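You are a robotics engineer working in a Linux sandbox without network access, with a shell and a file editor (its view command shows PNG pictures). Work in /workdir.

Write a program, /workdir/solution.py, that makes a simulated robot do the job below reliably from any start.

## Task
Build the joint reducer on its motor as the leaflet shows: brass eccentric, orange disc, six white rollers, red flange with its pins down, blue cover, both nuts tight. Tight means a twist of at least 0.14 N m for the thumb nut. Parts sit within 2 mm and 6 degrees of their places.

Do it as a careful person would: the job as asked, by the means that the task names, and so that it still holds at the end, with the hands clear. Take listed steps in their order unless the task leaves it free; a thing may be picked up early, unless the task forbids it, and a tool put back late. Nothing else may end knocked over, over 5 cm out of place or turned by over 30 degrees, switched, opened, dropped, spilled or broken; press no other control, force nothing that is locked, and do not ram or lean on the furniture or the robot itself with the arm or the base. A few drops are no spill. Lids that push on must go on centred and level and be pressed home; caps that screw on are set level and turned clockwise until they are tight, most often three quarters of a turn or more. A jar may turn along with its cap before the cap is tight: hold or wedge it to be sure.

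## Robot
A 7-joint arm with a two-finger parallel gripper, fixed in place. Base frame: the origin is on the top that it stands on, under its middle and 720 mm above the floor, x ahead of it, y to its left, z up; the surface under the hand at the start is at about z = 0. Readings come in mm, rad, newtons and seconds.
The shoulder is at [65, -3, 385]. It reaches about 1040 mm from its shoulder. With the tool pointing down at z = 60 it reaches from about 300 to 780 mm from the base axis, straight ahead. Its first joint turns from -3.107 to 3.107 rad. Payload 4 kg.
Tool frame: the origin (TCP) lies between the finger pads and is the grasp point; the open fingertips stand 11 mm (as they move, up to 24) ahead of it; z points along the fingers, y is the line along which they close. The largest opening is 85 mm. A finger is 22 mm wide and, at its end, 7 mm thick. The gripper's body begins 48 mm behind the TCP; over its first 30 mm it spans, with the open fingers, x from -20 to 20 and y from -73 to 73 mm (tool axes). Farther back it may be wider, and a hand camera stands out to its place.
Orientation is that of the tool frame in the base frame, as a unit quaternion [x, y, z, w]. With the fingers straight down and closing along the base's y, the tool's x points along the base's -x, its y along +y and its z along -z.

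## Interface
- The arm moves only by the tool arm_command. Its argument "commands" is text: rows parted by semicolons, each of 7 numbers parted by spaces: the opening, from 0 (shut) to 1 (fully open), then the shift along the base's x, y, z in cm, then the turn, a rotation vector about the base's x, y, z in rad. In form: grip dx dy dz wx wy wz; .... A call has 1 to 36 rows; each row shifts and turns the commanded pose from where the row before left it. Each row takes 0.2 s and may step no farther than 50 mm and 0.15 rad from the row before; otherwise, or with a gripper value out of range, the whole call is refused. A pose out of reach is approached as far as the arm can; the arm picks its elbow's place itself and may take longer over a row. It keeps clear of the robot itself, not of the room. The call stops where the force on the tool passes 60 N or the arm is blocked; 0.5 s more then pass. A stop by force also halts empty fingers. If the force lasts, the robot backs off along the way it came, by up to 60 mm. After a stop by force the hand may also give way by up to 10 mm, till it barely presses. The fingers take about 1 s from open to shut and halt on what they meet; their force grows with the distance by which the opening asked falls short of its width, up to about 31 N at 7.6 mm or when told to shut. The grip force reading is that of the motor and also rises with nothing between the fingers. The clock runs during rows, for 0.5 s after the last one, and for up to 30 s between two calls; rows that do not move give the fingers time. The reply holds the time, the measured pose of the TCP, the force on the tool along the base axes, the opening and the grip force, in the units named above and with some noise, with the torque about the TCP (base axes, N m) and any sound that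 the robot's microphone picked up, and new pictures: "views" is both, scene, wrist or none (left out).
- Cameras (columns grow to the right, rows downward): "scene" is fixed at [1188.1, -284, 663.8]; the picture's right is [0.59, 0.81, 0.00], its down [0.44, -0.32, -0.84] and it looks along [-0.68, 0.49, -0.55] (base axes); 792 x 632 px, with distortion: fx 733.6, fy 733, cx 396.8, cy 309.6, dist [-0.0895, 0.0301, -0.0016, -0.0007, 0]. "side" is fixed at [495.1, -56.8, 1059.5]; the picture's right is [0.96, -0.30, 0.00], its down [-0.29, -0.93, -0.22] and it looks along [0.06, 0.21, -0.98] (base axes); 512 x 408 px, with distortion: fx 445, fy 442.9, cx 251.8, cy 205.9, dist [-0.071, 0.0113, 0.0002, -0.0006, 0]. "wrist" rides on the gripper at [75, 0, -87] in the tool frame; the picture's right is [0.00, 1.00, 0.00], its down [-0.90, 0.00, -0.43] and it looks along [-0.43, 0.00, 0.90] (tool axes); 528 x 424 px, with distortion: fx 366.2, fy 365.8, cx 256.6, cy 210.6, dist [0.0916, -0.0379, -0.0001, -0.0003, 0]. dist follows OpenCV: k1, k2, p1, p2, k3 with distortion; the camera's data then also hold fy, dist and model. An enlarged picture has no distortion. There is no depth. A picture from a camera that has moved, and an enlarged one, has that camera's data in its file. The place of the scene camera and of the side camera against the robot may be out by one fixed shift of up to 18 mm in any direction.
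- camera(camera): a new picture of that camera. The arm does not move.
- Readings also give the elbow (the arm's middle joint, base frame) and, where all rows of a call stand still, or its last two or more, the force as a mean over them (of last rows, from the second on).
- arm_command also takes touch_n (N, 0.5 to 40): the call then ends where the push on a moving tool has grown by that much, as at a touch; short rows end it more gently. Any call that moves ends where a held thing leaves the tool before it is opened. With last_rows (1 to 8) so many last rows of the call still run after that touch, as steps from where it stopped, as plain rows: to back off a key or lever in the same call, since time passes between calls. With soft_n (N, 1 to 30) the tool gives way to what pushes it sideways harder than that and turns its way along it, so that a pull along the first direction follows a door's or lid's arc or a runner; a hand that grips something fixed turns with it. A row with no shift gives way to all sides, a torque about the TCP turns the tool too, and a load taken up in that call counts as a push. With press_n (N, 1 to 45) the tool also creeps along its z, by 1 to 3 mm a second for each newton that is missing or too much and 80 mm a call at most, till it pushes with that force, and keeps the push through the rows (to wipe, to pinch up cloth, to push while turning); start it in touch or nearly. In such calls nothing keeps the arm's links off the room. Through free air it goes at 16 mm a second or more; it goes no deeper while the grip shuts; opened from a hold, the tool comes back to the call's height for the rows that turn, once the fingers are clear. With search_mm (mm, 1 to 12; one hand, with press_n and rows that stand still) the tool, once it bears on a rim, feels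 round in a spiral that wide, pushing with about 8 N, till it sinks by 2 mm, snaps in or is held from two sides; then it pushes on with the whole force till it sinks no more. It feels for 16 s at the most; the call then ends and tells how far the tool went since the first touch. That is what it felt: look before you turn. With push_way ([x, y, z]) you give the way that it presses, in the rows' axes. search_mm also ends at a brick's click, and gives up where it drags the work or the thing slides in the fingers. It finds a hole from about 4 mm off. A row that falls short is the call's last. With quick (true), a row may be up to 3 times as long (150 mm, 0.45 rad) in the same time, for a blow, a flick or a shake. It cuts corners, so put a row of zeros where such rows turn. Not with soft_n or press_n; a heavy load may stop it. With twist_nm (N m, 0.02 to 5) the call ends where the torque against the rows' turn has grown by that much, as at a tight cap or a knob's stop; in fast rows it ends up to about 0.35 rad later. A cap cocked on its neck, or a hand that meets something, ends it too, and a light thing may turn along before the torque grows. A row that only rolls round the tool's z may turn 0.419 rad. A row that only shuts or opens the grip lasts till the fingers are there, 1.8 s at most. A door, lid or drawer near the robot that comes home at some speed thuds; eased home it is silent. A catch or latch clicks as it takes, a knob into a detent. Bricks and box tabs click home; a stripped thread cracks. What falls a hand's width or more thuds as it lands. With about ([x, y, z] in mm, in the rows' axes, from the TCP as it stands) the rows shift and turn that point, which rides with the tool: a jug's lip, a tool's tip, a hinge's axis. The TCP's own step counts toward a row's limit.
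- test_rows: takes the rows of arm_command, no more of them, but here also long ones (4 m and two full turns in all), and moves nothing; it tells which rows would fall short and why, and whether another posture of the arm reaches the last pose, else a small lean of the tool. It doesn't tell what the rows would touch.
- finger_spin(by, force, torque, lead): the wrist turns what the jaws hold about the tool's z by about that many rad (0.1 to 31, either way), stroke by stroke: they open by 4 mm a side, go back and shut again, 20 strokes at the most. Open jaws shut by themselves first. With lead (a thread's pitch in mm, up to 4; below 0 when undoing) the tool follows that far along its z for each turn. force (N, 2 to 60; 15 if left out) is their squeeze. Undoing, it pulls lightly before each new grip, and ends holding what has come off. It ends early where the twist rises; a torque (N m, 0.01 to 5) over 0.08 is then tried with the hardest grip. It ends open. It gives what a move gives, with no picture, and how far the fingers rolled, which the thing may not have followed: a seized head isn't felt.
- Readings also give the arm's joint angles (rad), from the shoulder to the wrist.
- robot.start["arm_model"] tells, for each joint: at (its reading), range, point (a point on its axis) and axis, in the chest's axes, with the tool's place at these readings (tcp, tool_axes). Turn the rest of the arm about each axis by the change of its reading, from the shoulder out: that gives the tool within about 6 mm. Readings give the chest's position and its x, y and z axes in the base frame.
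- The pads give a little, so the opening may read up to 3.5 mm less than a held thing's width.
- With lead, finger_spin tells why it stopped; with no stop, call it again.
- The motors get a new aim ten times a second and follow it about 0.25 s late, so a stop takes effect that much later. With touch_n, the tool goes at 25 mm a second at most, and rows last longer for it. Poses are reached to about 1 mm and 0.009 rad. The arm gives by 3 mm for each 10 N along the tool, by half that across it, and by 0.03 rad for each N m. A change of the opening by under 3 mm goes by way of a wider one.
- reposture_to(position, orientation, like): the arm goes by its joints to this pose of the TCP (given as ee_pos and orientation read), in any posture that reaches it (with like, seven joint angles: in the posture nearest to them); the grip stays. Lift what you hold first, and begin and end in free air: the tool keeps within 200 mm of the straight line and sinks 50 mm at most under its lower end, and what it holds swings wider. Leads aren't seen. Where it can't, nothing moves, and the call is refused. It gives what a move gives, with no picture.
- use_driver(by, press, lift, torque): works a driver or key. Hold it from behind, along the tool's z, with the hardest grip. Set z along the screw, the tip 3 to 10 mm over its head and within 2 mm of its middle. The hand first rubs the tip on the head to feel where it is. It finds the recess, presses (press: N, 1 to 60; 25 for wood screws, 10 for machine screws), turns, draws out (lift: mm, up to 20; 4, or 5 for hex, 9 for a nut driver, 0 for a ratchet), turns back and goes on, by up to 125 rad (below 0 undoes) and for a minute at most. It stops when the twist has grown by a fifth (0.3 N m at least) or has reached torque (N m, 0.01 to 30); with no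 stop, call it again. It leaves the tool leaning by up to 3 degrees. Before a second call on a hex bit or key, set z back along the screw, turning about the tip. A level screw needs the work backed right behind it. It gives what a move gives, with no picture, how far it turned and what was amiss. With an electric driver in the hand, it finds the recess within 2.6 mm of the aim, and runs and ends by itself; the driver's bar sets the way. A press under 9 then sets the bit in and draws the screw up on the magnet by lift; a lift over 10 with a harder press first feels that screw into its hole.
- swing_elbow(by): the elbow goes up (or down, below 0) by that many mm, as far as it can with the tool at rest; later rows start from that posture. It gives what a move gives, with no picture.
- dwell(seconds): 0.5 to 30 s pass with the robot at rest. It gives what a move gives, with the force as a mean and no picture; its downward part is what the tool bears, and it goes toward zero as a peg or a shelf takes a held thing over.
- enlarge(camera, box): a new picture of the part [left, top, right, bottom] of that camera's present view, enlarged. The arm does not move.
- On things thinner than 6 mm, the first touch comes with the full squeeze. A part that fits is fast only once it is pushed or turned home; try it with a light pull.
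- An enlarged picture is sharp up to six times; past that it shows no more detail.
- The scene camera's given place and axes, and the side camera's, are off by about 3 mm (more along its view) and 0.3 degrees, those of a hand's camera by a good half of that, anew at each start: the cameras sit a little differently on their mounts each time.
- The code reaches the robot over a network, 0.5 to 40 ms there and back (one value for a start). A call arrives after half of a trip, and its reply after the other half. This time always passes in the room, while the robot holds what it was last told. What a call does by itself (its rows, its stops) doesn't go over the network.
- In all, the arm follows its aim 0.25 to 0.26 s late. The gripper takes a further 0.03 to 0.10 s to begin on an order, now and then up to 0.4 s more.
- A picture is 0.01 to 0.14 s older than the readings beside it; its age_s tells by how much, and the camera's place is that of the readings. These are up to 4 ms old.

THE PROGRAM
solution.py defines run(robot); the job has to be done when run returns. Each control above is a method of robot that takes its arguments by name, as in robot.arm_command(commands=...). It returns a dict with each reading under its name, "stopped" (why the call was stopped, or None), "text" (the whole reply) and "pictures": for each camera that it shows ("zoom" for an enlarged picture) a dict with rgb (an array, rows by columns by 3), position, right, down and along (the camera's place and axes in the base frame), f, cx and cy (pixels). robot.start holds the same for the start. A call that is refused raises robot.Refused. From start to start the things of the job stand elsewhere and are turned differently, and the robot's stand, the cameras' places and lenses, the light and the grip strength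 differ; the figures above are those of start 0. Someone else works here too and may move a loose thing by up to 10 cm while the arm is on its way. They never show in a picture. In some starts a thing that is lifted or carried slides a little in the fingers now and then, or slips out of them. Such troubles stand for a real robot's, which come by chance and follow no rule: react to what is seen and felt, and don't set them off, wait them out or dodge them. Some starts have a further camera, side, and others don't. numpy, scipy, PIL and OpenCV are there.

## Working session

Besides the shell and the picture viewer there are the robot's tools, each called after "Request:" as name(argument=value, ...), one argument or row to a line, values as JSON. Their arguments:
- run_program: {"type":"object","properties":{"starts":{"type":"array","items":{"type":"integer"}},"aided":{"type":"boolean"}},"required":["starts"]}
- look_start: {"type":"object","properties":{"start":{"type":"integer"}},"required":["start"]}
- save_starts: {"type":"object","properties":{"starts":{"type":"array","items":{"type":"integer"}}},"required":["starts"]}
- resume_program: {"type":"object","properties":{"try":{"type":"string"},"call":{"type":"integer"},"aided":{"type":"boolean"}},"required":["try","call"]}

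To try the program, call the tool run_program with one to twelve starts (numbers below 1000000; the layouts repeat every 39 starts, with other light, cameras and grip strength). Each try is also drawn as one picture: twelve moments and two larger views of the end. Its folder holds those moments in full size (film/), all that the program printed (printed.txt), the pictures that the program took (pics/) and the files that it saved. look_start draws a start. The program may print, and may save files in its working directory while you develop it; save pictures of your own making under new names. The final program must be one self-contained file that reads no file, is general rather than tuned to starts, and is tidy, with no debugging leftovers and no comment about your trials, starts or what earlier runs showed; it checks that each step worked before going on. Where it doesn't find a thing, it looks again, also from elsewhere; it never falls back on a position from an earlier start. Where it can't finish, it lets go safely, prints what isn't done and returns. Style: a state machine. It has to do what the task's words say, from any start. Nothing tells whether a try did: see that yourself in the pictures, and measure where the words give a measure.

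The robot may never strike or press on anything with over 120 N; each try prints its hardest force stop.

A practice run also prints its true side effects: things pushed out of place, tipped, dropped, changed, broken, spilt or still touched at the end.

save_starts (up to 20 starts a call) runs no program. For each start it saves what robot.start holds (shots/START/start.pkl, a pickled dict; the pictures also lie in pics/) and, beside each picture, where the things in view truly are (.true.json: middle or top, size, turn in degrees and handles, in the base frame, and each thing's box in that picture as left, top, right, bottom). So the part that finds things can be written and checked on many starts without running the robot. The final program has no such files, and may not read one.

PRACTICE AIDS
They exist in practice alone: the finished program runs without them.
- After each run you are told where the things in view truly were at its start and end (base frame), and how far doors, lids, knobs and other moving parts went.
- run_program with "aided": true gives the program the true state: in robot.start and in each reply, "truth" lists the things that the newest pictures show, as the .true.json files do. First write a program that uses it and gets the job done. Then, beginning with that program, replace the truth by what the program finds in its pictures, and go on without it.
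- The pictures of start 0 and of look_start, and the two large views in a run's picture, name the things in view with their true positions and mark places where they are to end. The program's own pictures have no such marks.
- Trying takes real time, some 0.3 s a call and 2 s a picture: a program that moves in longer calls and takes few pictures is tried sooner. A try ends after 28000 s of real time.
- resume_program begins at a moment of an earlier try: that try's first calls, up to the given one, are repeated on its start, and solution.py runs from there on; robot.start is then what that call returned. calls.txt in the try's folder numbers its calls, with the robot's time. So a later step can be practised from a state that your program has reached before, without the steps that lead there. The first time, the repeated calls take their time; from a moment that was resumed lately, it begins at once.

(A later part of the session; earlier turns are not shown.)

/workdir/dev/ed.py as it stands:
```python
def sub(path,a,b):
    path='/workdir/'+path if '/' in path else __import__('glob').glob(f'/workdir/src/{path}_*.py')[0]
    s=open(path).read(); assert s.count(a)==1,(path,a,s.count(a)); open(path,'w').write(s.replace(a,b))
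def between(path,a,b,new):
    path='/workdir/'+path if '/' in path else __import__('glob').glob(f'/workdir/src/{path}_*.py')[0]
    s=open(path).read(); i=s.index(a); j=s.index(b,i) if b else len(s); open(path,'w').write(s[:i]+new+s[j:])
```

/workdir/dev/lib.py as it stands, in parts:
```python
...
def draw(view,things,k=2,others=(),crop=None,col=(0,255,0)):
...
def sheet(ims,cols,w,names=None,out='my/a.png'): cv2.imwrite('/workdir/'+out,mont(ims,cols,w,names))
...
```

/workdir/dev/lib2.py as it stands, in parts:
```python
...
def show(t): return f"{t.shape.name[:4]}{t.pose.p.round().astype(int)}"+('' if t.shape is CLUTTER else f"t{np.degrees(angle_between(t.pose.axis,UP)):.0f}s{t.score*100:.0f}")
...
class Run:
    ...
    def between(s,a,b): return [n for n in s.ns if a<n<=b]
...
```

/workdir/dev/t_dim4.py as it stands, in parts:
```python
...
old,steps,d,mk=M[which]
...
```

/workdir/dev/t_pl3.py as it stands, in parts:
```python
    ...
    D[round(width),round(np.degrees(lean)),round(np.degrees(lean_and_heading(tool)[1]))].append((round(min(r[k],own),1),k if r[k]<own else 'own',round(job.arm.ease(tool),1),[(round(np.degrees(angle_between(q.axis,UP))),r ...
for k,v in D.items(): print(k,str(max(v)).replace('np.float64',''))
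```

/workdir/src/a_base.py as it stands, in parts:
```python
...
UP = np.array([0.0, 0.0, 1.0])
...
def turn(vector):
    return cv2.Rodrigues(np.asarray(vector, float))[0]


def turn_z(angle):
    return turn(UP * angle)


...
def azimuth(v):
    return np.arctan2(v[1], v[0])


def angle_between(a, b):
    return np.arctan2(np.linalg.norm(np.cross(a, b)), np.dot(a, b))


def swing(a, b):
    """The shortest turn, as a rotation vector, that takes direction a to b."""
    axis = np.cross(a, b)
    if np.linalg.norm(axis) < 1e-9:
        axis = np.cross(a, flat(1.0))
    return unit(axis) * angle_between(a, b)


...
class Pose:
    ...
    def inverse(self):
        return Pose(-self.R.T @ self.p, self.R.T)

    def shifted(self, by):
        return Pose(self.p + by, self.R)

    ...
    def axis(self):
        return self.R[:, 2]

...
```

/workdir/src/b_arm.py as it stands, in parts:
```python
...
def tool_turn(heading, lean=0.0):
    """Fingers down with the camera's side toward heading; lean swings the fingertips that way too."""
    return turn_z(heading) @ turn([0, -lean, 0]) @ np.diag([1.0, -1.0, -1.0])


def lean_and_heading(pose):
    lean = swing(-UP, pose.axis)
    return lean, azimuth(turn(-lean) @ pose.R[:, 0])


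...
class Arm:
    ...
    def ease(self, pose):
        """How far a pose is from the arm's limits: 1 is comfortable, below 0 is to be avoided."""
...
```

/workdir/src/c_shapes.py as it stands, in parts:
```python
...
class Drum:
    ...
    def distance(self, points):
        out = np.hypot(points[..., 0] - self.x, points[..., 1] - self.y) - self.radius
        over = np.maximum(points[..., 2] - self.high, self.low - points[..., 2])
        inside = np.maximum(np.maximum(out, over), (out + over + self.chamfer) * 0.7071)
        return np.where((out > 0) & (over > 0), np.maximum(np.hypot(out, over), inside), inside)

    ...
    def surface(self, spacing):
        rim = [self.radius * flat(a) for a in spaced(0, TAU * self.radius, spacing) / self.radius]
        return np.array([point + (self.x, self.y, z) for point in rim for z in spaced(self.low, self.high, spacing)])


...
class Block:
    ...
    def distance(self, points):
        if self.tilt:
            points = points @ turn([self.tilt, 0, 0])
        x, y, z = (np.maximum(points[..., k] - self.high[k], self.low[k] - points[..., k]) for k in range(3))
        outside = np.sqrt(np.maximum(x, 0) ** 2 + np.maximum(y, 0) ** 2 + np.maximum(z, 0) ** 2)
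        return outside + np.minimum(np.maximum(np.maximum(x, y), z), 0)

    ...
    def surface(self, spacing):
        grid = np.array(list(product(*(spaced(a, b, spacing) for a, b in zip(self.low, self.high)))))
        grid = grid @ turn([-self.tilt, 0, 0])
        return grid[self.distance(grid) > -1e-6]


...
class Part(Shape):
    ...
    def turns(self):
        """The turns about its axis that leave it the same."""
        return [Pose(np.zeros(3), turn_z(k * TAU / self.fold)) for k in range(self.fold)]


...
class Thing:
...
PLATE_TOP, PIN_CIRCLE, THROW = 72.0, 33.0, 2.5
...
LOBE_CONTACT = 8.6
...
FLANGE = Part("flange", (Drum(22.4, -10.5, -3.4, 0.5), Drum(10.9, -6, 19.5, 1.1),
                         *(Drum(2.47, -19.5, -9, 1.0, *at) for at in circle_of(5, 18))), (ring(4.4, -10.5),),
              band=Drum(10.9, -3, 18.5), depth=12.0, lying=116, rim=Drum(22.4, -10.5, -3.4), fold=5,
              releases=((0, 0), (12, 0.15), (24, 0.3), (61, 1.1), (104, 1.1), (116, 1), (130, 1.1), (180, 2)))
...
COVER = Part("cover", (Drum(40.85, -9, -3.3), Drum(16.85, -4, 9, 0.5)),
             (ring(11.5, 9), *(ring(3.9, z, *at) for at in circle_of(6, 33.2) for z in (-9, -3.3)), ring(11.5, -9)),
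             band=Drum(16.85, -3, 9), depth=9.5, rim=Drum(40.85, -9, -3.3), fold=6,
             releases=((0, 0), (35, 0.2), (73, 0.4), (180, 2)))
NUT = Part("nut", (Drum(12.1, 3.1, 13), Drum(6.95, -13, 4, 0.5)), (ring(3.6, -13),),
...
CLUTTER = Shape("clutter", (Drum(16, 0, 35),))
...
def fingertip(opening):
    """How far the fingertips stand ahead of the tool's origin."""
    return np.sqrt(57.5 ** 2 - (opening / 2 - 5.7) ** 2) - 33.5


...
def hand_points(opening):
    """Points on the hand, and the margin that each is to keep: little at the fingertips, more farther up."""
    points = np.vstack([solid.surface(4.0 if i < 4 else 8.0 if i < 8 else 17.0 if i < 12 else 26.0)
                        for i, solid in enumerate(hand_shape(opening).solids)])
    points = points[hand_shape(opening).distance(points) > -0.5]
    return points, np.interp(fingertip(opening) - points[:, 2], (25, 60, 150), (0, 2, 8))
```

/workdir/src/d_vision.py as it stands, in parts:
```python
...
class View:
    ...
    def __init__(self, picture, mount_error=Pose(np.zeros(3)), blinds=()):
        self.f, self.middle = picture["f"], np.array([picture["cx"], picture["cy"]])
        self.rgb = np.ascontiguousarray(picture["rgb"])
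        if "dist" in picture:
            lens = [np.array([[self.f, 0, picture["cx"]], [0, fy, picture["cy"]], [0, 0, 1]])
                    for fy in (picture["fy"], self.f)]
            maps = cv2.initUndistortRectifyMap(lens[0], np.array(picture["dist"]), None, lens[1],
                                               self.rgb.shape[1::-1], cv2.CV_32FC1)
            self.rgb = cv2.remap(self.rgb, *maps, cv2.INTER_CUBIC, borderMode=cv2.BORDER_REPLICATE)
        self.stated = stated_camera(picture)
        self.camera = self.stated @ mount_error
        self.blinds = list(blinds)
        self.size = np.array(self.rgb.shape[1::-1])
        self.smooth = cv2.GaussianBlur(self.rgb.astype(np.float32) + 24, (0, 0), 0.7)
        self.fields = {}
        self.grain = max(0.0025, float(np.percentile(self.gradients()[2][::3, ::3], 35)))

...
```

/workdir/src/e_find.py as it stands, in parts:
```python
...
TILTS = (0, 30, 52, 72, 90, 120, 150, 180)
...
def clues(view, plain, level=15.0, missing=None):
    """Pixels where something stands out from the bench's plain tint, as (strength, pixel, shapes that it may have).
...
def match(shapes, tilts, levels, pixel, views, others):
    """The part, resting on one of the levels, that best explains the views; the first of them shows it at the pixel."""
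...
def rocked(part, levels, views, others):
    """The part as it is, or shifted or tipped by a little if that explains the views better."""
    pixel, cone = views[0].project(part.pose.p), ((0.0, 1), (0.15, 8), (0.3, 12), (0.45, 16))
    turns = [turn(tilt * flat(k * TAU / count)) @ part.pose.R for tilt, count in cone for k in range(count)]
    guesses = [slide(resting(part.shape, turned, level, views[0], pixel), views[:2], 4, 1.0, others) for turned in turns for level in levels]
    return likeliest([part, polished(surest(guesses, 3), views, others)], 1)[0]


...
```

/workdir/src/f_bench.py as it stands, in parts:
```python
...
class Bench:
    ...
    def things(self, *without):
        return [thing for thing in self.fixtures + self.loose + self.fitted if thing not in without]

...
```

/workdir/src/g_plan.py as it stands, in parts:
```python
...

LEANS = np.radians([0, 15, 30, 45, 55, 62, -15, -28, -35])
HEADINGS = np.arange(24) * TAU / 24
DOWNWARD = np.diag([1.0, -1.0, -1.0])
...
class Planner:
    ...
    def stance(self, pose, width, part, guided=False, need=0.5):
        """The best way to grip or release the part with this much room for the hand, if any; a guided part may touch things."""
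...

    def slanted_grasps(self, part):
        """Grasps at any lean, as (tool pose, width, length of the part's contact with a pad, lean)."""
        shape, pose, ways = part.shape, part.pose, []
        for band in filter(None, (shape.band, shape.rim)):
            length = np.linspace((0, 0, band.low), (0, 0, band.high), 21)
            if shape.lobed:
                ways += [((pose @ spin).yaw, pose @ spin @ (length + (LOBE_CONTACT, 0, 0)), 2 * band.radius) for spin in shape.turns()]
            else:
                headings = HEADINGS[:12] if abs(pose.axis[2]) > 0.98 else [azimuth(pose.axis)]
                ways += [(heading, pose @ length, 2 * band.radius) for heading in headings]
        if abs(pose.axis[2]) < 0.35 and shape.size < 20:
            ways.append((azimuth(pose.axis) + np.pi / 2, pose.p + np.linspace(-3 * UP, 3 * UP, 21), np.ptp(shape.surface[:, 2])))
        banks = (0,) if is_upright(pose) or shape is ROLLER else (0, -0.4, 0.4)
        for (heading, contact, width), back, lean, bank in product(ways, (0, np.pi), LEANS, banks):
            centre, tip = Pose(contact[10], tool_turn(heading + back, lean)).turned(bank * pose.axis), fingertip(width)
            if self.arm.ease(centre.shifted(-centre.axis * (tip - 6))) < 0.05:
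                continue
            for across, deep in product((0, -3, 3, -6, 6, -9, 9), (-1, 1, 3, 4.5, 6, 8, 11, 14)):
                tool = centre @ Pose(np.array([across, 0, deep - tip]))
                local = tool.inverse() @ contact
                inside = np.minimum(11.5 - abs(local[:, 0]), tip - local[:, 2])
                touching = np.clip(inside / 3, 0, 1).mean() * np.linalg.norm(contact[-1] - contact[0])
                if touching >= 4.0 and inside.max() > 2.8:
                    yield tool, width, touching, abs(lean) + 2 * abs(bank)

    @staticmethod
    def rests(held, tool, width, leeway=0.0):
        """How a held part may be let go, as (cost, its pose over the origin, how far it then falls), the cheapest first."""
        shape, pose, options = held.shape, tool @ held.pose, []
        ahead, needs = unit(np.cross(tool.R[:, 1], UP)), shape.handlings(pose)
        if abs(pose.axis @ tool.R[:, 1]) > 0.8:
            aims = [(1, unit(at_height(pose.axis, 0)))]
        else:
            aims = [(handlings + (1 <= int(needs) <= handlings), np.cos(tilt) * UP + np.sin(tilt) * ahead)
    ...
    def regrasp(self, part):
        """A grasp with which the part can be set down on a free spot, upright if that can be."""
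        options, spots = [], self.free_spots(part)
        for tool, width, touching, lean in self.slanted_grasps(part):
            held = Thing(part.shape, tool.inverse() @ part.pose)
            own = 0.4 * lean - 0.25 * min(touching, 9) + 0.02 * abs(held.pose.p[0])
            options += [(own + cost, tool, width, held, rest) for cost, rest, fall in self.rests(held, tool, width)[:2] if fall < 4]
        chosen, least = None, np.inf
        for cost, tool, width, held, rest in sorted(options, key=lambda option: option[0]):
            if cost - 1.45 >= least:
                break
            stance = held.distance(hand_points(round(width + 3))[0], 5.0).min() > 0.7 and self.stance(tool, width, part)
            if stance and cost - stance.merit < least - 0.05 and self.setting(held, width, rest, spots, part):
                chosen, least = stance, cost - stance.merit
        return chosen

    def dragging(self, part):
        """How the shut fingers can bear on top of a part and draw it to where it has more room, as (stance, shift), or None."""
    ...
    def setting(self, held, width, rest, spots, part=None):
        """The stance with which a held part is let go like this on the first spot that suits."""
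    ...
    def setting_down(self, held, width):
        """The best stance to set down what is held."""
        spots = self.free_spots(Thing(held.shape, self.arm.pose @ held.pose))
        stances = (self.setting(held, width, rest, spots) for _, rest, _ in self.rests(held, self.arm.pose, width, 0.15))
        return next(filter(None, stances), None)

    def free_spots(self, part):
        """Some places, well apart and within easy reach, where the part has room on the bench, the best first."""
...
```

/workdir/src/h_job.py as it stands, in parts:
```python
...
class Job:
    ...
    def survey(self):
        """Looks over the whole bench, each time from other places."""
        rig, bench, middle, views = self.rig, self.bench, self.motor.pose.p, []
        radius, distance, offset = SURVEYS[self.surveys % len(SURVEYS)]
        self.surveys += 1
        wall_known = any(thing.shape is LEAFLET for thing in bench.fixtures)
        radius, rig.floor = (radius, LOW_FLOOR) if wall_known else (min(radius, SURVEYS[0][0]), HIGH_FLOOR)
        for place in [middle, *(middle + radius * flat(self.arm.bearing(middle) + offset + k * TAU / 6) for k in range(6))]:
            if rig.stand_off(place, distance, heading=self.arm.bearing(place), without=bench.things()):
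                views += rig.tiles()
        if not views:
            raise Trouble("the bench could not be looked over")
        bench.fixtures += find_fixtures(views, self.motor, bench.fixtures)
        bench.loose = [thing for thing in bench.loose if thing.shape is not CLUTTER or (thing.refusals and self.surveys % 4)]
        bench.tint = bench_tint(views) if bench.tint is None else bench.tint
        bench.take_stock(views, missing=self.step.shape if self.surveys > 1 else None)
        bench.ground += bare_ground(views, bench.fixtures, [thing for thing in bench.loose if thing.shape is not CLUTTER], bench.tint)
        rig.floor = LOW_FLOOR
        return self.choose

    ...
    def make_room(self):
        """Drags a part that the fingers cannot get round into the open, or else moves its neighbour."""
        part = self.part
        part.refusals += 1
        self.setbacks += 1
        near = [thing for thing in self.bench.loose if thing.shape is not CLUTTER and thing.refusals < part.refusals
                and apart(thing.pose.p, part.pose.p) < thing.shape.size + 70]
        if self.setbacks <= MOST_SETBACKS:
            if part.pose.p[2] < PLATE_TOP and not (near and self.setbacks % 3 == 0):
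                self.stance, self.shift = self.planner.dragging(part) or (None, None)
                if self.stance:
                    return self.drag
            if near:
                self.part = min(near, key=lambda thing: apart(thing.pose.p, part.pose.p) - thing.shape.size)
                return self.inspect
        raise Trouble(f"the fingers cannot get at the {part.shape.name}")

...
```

View /workdir/my/a.png

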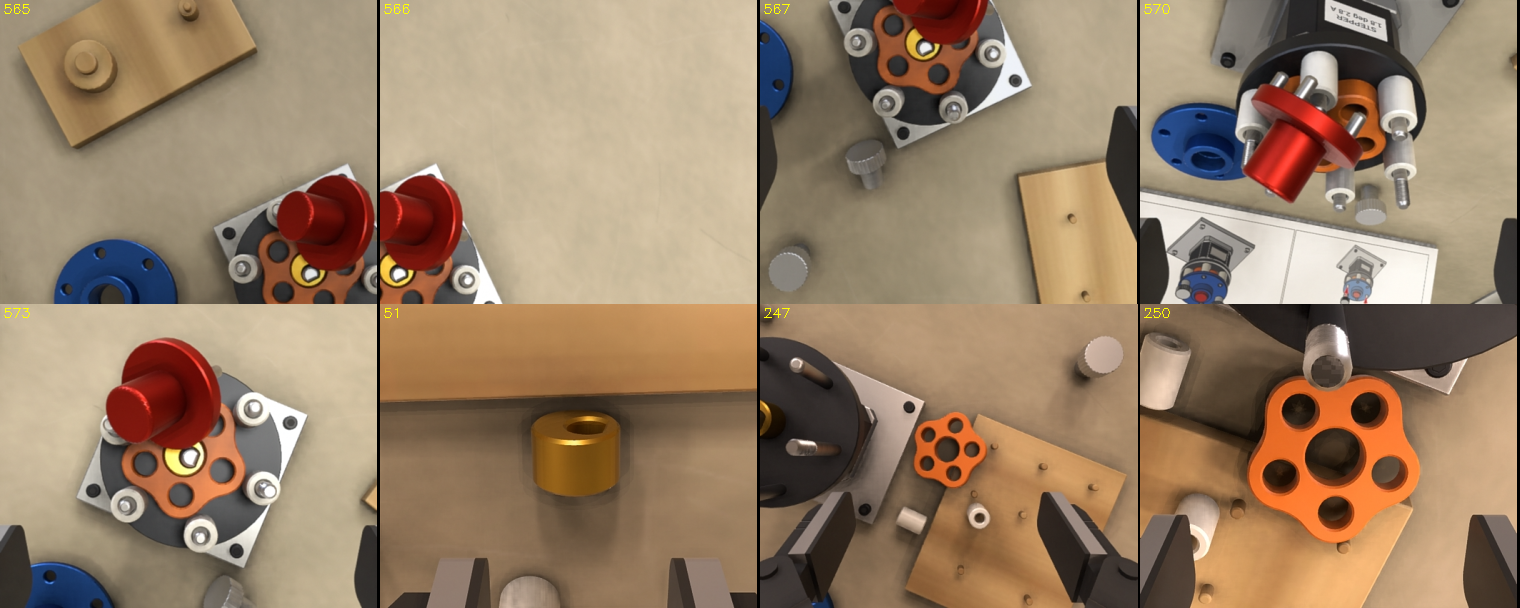

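```bash
cd /workdir/dev; export OMP_NUM_THREADS=1 OPENBLAS_NUM_THREADS=1; python3 - <<'E'
from ed import *
between('g','    def slanted_grasps(','    @staticmethod','''    def slanted_grasps(self, part):
        """Grasps at any lean, as (tool pose, width, cost); the cost is less the more of the part lies well on the pads."""
        shape, pose, ways = part.shape, part.pose, []
        upward = pose.axis * np.sign(pose.axis[2])
        if upward[2] > 0.9:
            frames = [turn(swing(UP, upward)) @ turn_z(heading) for heading in HEADINGS[:12]]
        else:
            frames = [turn(bank * upward) @ turn_z(azimuth(upward)) for bank in (0, -0.4, 0.4)]
        for band in filter(None, (shape.band, shape.rim)):
            length = np.linspace((0, 0, band.low), (0, 0, band.high), 21)
            if shape.lobed:
                ways += [((pose @ spin).R @ (DOWNWARD if pose.axis[2] < 0 else np.eye(3)),
                          pose @ spin @ (length + (LOBE_CONTACT, 0, 0)), 2 * band.radius) for spin in shape.turns()]
            else:
                ways += [(frame, pose @ length, 2 * band.radius) for frame in frames]
        if upward[2] < 0.2 and shape.size < 20:
            ways.append((turn_z(azimuth(upward) + np.pi / 2), pose.p + np.linspace(-3 * UP, 3 * UP, 21), np.ptp(shape.surface[:, 2])))
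        for (frame, contact, width), back, lean in product(ways, (0, np.pi), LEANS):
            centre, tip = Pose(contact[10], frame @ tool_turn(back, lean)), fingertip(width)
            if self.arm.ease(centre.shifted(-centre.axis * (tip - 6))) < 0.05:
                continue
            for across, deep in product((0, -3, 3, -6, 6, -9, 9), (-1, 1, 3, 4.5, 6, 8, 11, 14)):
                tool = centre @ Pose(np.array([across, 0, deep - tip]))
                local = tool.inverse() @ contact
                inside = np.minimum(11.5 - abs(local[:, 0]), tip - local[:, 2])
                touching = np.clip(inside / 3, 0, 1).mean() * np.linalg.norm(contact[-1] - contact[0])
                if touching >= 4.0 and inside.max() > 2.8:
                    yield tool, width, (0.4 * angle_between(tool.axis, -UP) + 0.8 * abs(tool.R[2, 1]) + 0.02 * abs(across)
                                        - 0.25 * (min(touching, 9) + min(inside.max(), 5)))

''')
sub('g','''        for tool, width, touching, lean in self.slanted_grasps(part):
            held = Thing(part.shape, tool.inverse() @ part.pose)
            own = 0.4 * lean - 0.25 * min(touching, 9) + 0.02 * abs(held.pose.p[0])
''','''        for tool, width, own in self.slanted_grasps(part):
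            held = Thing(part.shape, tool.inverse() @ part.pose)
''')
sub('h','''            if part.pose.p[2] < PLATE_TOP and not (near and self.setbacks % 3 == 0):''','''            if not near or self.setbacks % 3:''')
sub('h','''        bench.loose = [thing for thing in bench.loose if thing.shape is not CLUTTER or (thing.refusals and self.surveys % 4)]
''','''        bench.loose = [thing for thing in bench.loose
                       if (thing.refusals and self.surveys % 4 if thing.shape is CLUTTER else thing.score > 0.7)]
''')
E
cat > t_x.py <<'E'
from lib2 import *
R=Run('028_start334'); job=R.job(567,'search_motor'); views=[R[573],R[570]]; things=job.bench.things()
print([(round(c[0],2),c[1].round(),[s.name for s in c[2]]) for c in clues(views[0],R.tint,92,FLANGE) if FLANGE in c[2]])
job=Run('028_start308').job(466,'make_room'); d=job.planner.dragging(job.part); print('drag',d and d[1])
R=Run('028_start315'); job=R.job(708,'plan'); P=job.planner; part=job.part; print(show(part),[show(t) for t in job.bench.things(part)][:9])
from collections import Counter
C=Counter(); spots=P.free_spots(part); print(np.array(spots)[:,:2].round().tolist())
for tool,width,own in P.slanted_grasps(part):
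    held=Thing(part.shape,tool.inverse()@part.pose)
    for cost,rest,fall in P.rests(held,tool,width):
        if rest.axis[2]>-0.5:
            there=rest@held.pose.inverse(); a=held.distance(hand_points(round(width+3))[0],5.0).min()>0.7; s=a and P.stance(tool,width,part)
            if s and fall<4 and sum(v for k,v in C.items() if k[-1]!='-')<6: st=bool(P.setting(held,width,rest,spots,part))
            else: st='-'
            C[round(width),round(np.degrees(np.arctan2(there.R[2,0],-there.R[2,2]))),round(np.degrees(angle_between(rest.axis,UP))),bool(fall<4),bool(a),bool(s),st]+=1
print(C)
E
time python3 t_x.py | sed 's/np.float64//g;s/np.float32//g; s/True/T/g; s/False/F/g'
```

```text
[((4.33), array([231., 130.]), ['flange'])]
drag [ 0. 14.  0.]
cove[384 407   9]t180s77 ['pede[0 0 0]t0s100', 'moto[526 255   0]t0s100', 'leaf[445 477   0]t0s73', 'leaf[ -5 481   0]t0s80', 'peg [361 264   0]t0s83', 'disc[643 154   0]t0s77', 'nut[523  89  13]t0s61', 'nut[275 305  10]t71s61', 'roll[138 304  10]t74s63']
[[384.0, 408.0], [328.0, 408.0], [480.0, 392.0], [256.0, 400.0], [432.0, 424.0], [536.0, 392.0], [200.0, 392.0], [592.0, 384.0], [456.0, 136.0], [536.0, 152.0], [632.0, 344.0], [648.0, 296.0], [464.0, 72.0]]
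Counter({(34, 72, 73, T, F, F, '-'): 752, (82, 72, 73, T, T, F, '-'): 456, (82, 72, 73, T, T, T, '-'): 194, (82, 72, 73, T, T, T, F): 6})
real	0m26.957s
user	0m26.526s
sys	0m0.424s
```

```bash
cd /workdir/dev; export OMP_NUM_THREADS=1 OPENBLAS_NUM_THREADS=1; python3 - <<'E'
from ed import *
sub('g','-15, -28, -35])','-15, -28, -35, -46])')
sub('c','(73, 0.4)','(77, 0.4)')
E
cat > t_x.py <<'E'
from lib2 import *
R=Run('028_start334'); job=R.job(567,'search_motor'); views=[R[573],R[570]]; things=job.bench.things()
t0=time.time(); f=match((FLANGE,),(15,*TILTS),np.arange(72,116,4),np.array([231.,130]),views,things); print(show(f),f.evidence,[round(t.distance(f.pose@FLANGE.surface,0.).min(),1) for t in things[:1]+things[-9:]],time.time()-t0)
g=rocked(f,[(f.pose@FLANGE.surface)[:,2].min()],views,things); print(show(g))
sheet([draw(v,[t],1,things) for t in (f,g) for v in views],4,380)
R=Run('028_start315'); job=R.job(708,'plan'); P=job.planner; part=job.part
t0=time.time(); s=P.regrasp(part); held=Thing(COVER,s.pose.inverse()@part.pose); print(np.degrees(np.linalg.norm(lean_and_heading(s.pose)[0])),time.time()-t0)
job.arm.pose=s.pose; d=P.setting_down(held,s.width); print(show(Thing(COVER,d.pose@held.pose)),np.degrees(np.linalg.norm(lean_and_heading(d.pose)[0])))
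E
time python3 t_x.py | sed 's/np.float64//g;s/np.float32//g; s/True/T/g; s/False/F/g'
```

```text
flan[696 189 103]t43s59 244.62141369926078 [(541.5), (0.0), (0.0), (-4.5), (0.0), (0.0), (0.0), (-0.1), (0.0), (0.0)] 48.04233455657959
flan[696 189 104]t41s72
46.0 24.881757259368896
cove[608 376  42]t77s100 57.00000000000001
real	1m15.406s
user	1m13.697s
sys	0m3.038s
```

View /workdir/my/a.png

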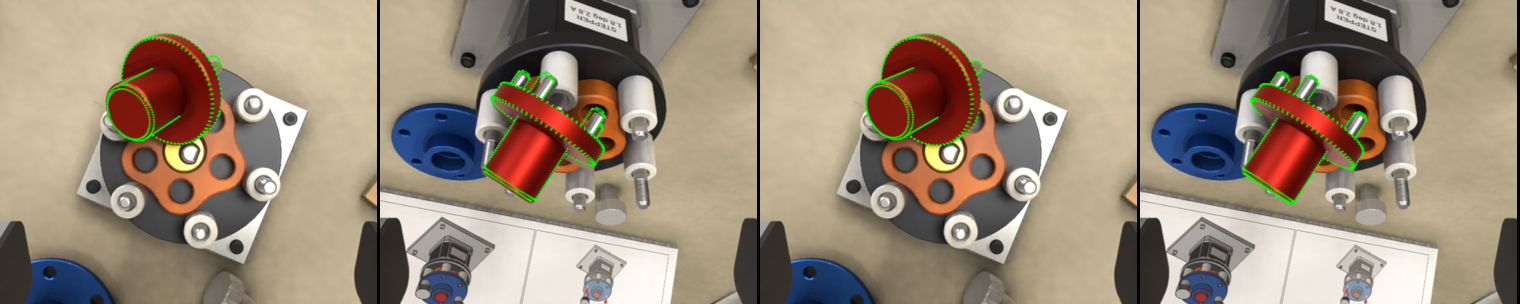

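```bash
cd /workdir && wc -l src/*.py && cat src/a_base.py src/b_arm.py
```

```text
  116 src/a_base.py
  155 src/b_arm.py
  285 src/c_shapes.py
  187 src/d_vision.py
  325 src/e_find.py
  175 src/f_bench.py
  216 src/g_plan.py
  410 src/h_job.py
 1869 total
"""Builds the joint reducer on its motor: eccentric, disc, six rollers, flange, cover, two thumb nuts.

Lengths are in mm and angles in rad, in the robot's base frame unless said otherwise.
"""
from contextlib import suppress
from dataclasses import dataclass, field, replace
from functools import cached_property, lru_cache
from itertools import islice, product

import cv2
import numpy as np
from scipy import ndimage, optimize
from scipy.spatial.transform import Rotation

TAU = 2 * np.pi
UP = np.array([0.0, 0.0, 1.0])


class Trouble(Exception):
    """A step did not work out; the state machine decides what to do about it."""


class NoWay(Trouble):
    """The hand cannot be brought to a pose."""


class Dropped(Trouble):
    """The part has left the fingers."""


# ---------------------------------------------------------------- geometry

def unit(v):
    v = np.asarray(v, float)
    return v / np.maximum(np.linalg.norm(v, axis=-1, keepdims=True), 1e-9)


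def wrap(angle, period=TAU):
    return (angle + period / 2) % period - period / 2


def turn(vector):
    return cv2.Rodrigues(np.asarray(vector, float))[0]


def turn_z(angle):
    return turn(UP * angle)


def turn_of(matrix):
    return Rotation.from_matrix(matrix).as_rotvec()


def flat(angle):
    """The level unit vector at this azimuth."""
    return np.array([np.cos(angle), np.sin(angle), 0.0])


def azimuth(v):
    return np.arctan2(v[1], v[0])


def angle_between(a, b):
    return np.arctan2(np.linalg.norm(np.cross(a, b)), np.dot(a, b))


def swing(a, b):
    """The shortest turn, as a rotation vector, that takes direction a to b."""
    axis = np.cross(a, b)
    if np.linalg.norm(axis) < 1e-9:
        axis = np.cross(a, flat(1.0))
    return unit(axis) * angle_between(a, b)


def apart(a, b):
    """The level distance between two points."""
    return np.hypot(a[0] - b[0], a[1] - b[1])


def at_height(point, z):
    return np.array([point[0], point[1], z], float)


@dataclass(frozen=True)
class Pose:
    p: np.ndarray
    R: np.ndarray = field(default_factory=lambda: np.eye(3))

    def __matmul__(self, other):
        if isinstance(other, Pose):
            return Pose(self.p + self.R @ other.p, self.R @ other.R)
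        return self.p + np.asarray(other, float) @ self.R.T

    def inverse(self):
        return Pose(-self.R.T @ self.p, self.R.T)

    def shifted(self, by):
        return Pose(self.p + by, self.R)

    def turned(self, vector):
        return Pose(self.p, turn(vector) @ self.R)

    @property
    def axis(self):
        return self.R[:, 2]

    @property
    def yaw(self):
        """The turn about the vertical that is left once the z axis is swung to the vertical."""
        vertical = UP if self.axis[2] >= 0 else -UP
        return azimuth(turn(swing(self.axis, vertical)) @ self.R[:, 0])


def nudged(pose, change):
    """The pose after a small shift and turn, both in the base frame."""
    return Pose(pose.p + change[:3], turn(change[3:6]) @ pose.R)


# ---------------------------------------------------------------- arm

UPPER_ARM, FOREARM, HAND_LENGTH = 420.8, 314.4, 309.5
FULL_OPENING = 85.0
CAMERA_SLANT = 0.4447
CAMERA_IN_TOOL = Pose(np.array([75.0, 0.0, -87.0]), turn([0, -CAMERA_SLANT, 0]) @ turn_z(np.pi / 2))
STILL = (np.zeros(3), np.zeros(3))


def tool_turn(heading, lean=0.0):
    """Fingers down with the camera's side toward heading; lean swings the fingertips that way too."""
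    return turn_z(heading) @ turn([0, -lean, 0]) @ np.diag([1.0, -1.0, -1.0])


def lean_and_heading(pose):
    lean = swing(-UP, pose.axis)
    return lean, azimuth(turn(-lean) @ pose.R[:, 0])


def stated_camera(picture):
    axes = np.column_stack([picture["right"], picture["down"], picture["along"]])
    return Pose(np.array(picture["position"], float), Rotation.from_matrix(axes).as_matrix())


class Arm:
    """Moves the tool and keeps the latest readings, brought in line with the places given for the hand camera."""

    def __init__(self, robot):
        self.robot = robot
        self.bias = np.zeros(6)
        self.note(robot.start)
        true = stated_camera(robot.start["pictures"]["wrist"]) @ CAMERA_IN_TOOL.inverse()
        self.bias = np.concatenate([true.p - self.pose.p, turn_of(true.R @ self.pose.R.T)])
        self.note(robot.start)
        self.aim, self.lags = self.pose, []
        self.shoulder = np.array(robot.start["chest position"]) + at_height(robot.start["arm_model"]["point"][0], 0)
        self.opening, self.load_width = FULL_OPENING, 0.0

    def note(self, reply):
        read = Pose(np.array(reply["ee_pos"], float), Rotation.from_quat(reply["orientation"]).as_matrix())
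        self.pose = nudged(read, self.bias)
        self.force = np.array(reply["force"], float)
        self.width = reply["gripper_width"]
        self.joints = np.array(reply["joint angles"])
        return reply

    def bearing(self, point):
        return azimuth(point - self.shoulder)

    def posture(self, pose):
        """With the elbow up: the wrist's reach, the upper arm's tilt, the wrist's bend forward and aside, and its roll."""
        span = pose.p - HAND_LENGTH * pose.axis - self.shoulder
        reach = np.linalg.norm(span)
        at_wrist, at_shoulder = (np.arccos(np.clip((near ** 2 + reach ** 2 - far ** 2) / (2 * near * reach), -1, 1))
                                 for near, far in ((FOREARM, UPPER_ARM), (UPPER_ARM, FOREARM)))
        normal = flat(azimuth(span) + np.pi / 2)
        forearm = turn(normal * at_wrist) @ span / reach
        bend = swing(forearm, pose.axis)
        forward, aside = bend @ normal, np.cross(normal, bend) @ forearm
        hinge = unit(bend) if forward > 0.1 else normal
        roll = np.arctan2(np.cross(hinge, pose.R[:, 1]) @ pose.axis, -hinge @ pose.R[:, 1])
        return reach, angle_between(UP, span) - at_shoulder, forward, aside, roll

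    def ease(self, pose):
        """How far a pose is from the arm's limits: 1 is comfortable, below 0 is to be avoided."""
        reach, tilt, forward, aside, roll = self.posture(pose)
        unbent = (forward - 0.12) / 0.4
        if reach > 620 and abs(aside) < 0.2 and forward > -0.4:
            unbent = max(unbent, 0.3)
        return min(1.0, unbent, (729 - reach) / 30, (reach - 255) / 40, (tilt - 0.05) / 0.3, (1.95 - np.hypot(forward, aside)) / 0.2,
                   (apart(pose.p - HAND_LENGTH * pose.axis, self.shoulder) - 130) / 60, (2.7 - abs(roll)) / 0.5)

    def path(self, start, goal, step=45.0, arc=False):
        """Poses from start to goal, straight or in an arc round the base; the tool rolls the way its joint allows."""
        (lean, heading), (last_lean, last_heading) = lean_and_heading(start), lean_and_heading(goal)
        bearing, last_bearing = self.bearing(start.p), self.bearing(goal.p)
        sweep = wrap(last_bearing - bearing)
        roll = wrap(last_heading - heading)
        if abs(roll) > 0.5:
            roll = wrap(last_heading - last_bearing) - wrap(heading - bearing) + sweep
        radius, last_radius = apart(start.p, self.shoulder), apart(goal.p, self.shoulder)
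        length = np.linalg.norm(goal.p - start.p) + arc * 0.3 * abs(sweep) * max(radius, last_radius)
        count = int(max(1, np.ceil(length / step), np.ceil((abs(roll) + np.linalg.norm(last_lean - lean)) / 0.14)))
        poses = []
        for t in np.arange(1, count + 1) / count:
            point = start.p + t * (goal.p - start.p)
            if arc:
                point = at_height(self.shoulder + (radius + t * (last_radius - radius)) * flat(bearing + t * sweep), point[2])
            poses.append(Pose(point, turn(lean + t * (last_lean - lean)) @ tool_turn(heading + t * roll)))
        return poses

    def send(self, rows, **options):
        """Runs rows of (shift, turn) with the present opening; returns why they were stopped, or None."""
        grip = self.opening / FULL_OPENING
        text = "; ".join(" ".join(f"{x:.5f}" for x in (grip, *np.divide(shift, 10), *spin)) for shift, spin in rows)
        stopped = self.note(self.robot.arm_command(commands=text, **options))["stopped"]
        for shift, spin in rows:
            self.aim = self.aim.shifted(shift).turned(spin)
        if not stopped and self.off(self.aim, 4.0, 0.03):
            self.note(self.robot.dwell(seconds=1.0))
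        if stopped or self.off(self.aim, 8.0, 0.06):
            self.aim, self.lags = self.pose, []
        else:
            far = np.linalg.norm(np.sum([shift for shift, _ in rows], axis=0)) > 70
            self.lags = [*([] if far else self.lags[-3:]), (*(self.aim.p - self.pose.p), *turn_of(self.aim.R @ self.pose.R.T))]
        if self.width < 0.55 * self.load_width - 1:
            raise Dropped("the part slipped out of the fingers")
        return stopped

    def off(self, pose, distance, angle):
        return np.linalg.norm(pose.p - self.pose.p) > distance or np.linalg.norm(turn_of(pose.R @ self.pose.R.T)) > angle

    def follow(self, poses, **options):
        rows = [(b.p - a.p, turn_of(b.R @ a.R.T)) for a, b in zip([self.aim, *poses], poses)]
        for i in range(0, len(rows), 36):
            stopped = self.send(rows[i:i + 36], **options)
            if stopped:
                return stopped
        return None

    def move(self, goal, step=45.0, **options):
        return self.follow(self.path(self.aim, goal, step), **options)

    def correct(self, goal, step=10.0, **options):
        """Moves to the goal, allowing for how far the tool has lately stayed behind its aim."""
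        return self.move(nudged(goal, np.mean(self.lags or [np.zeros(6)], axis=0)), step, **options)

    def press(self, rows, **options):
        """Runs rows while the tool pushes downward with a set force."""
        self.send(rows, push_way=[0, 0, -1], **options)
        self.aim, self.lags = self.pose, []

    def grip(self, opening):
        self.opening, self.load_width = float(np.clip(opening, 0, FULL_OPENING)), 0.0
        self.send([STILL])
        return self.width

    def spin(self, **options):
        """Turns what the fingers hold, stroke by stroke, and lets go; returns why it stopped, or None."""
        self.load_width = 0.0
        reply = self.note(self.robot.finger_spin(**options))
        self.aim, self.lags, self.opening = self.pose, [], self.width
        return reply["stopped"]

    def twisted(self):
        """Whether the elbow or the wrist has swung out of the usual posture."""
        return self.joints[5] < -0.5 or np.any(abs(self.joints[[2, 4, 6]]) > (1.3, 2.0, 2.9))

    def reposture(self, pose):
        like = [self.bearing(pose.p), 0.8, 0.0, 1.5, 0.0, 0.8, 0.0]
        self.note(self.robot.reposture_to(position=pose.p.tolist(), like=like,
                                          orientation=Rotation.from_matrix(pose.R).as_quat().tolist()))
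        self.aim, self.lags = self.pose, []
```

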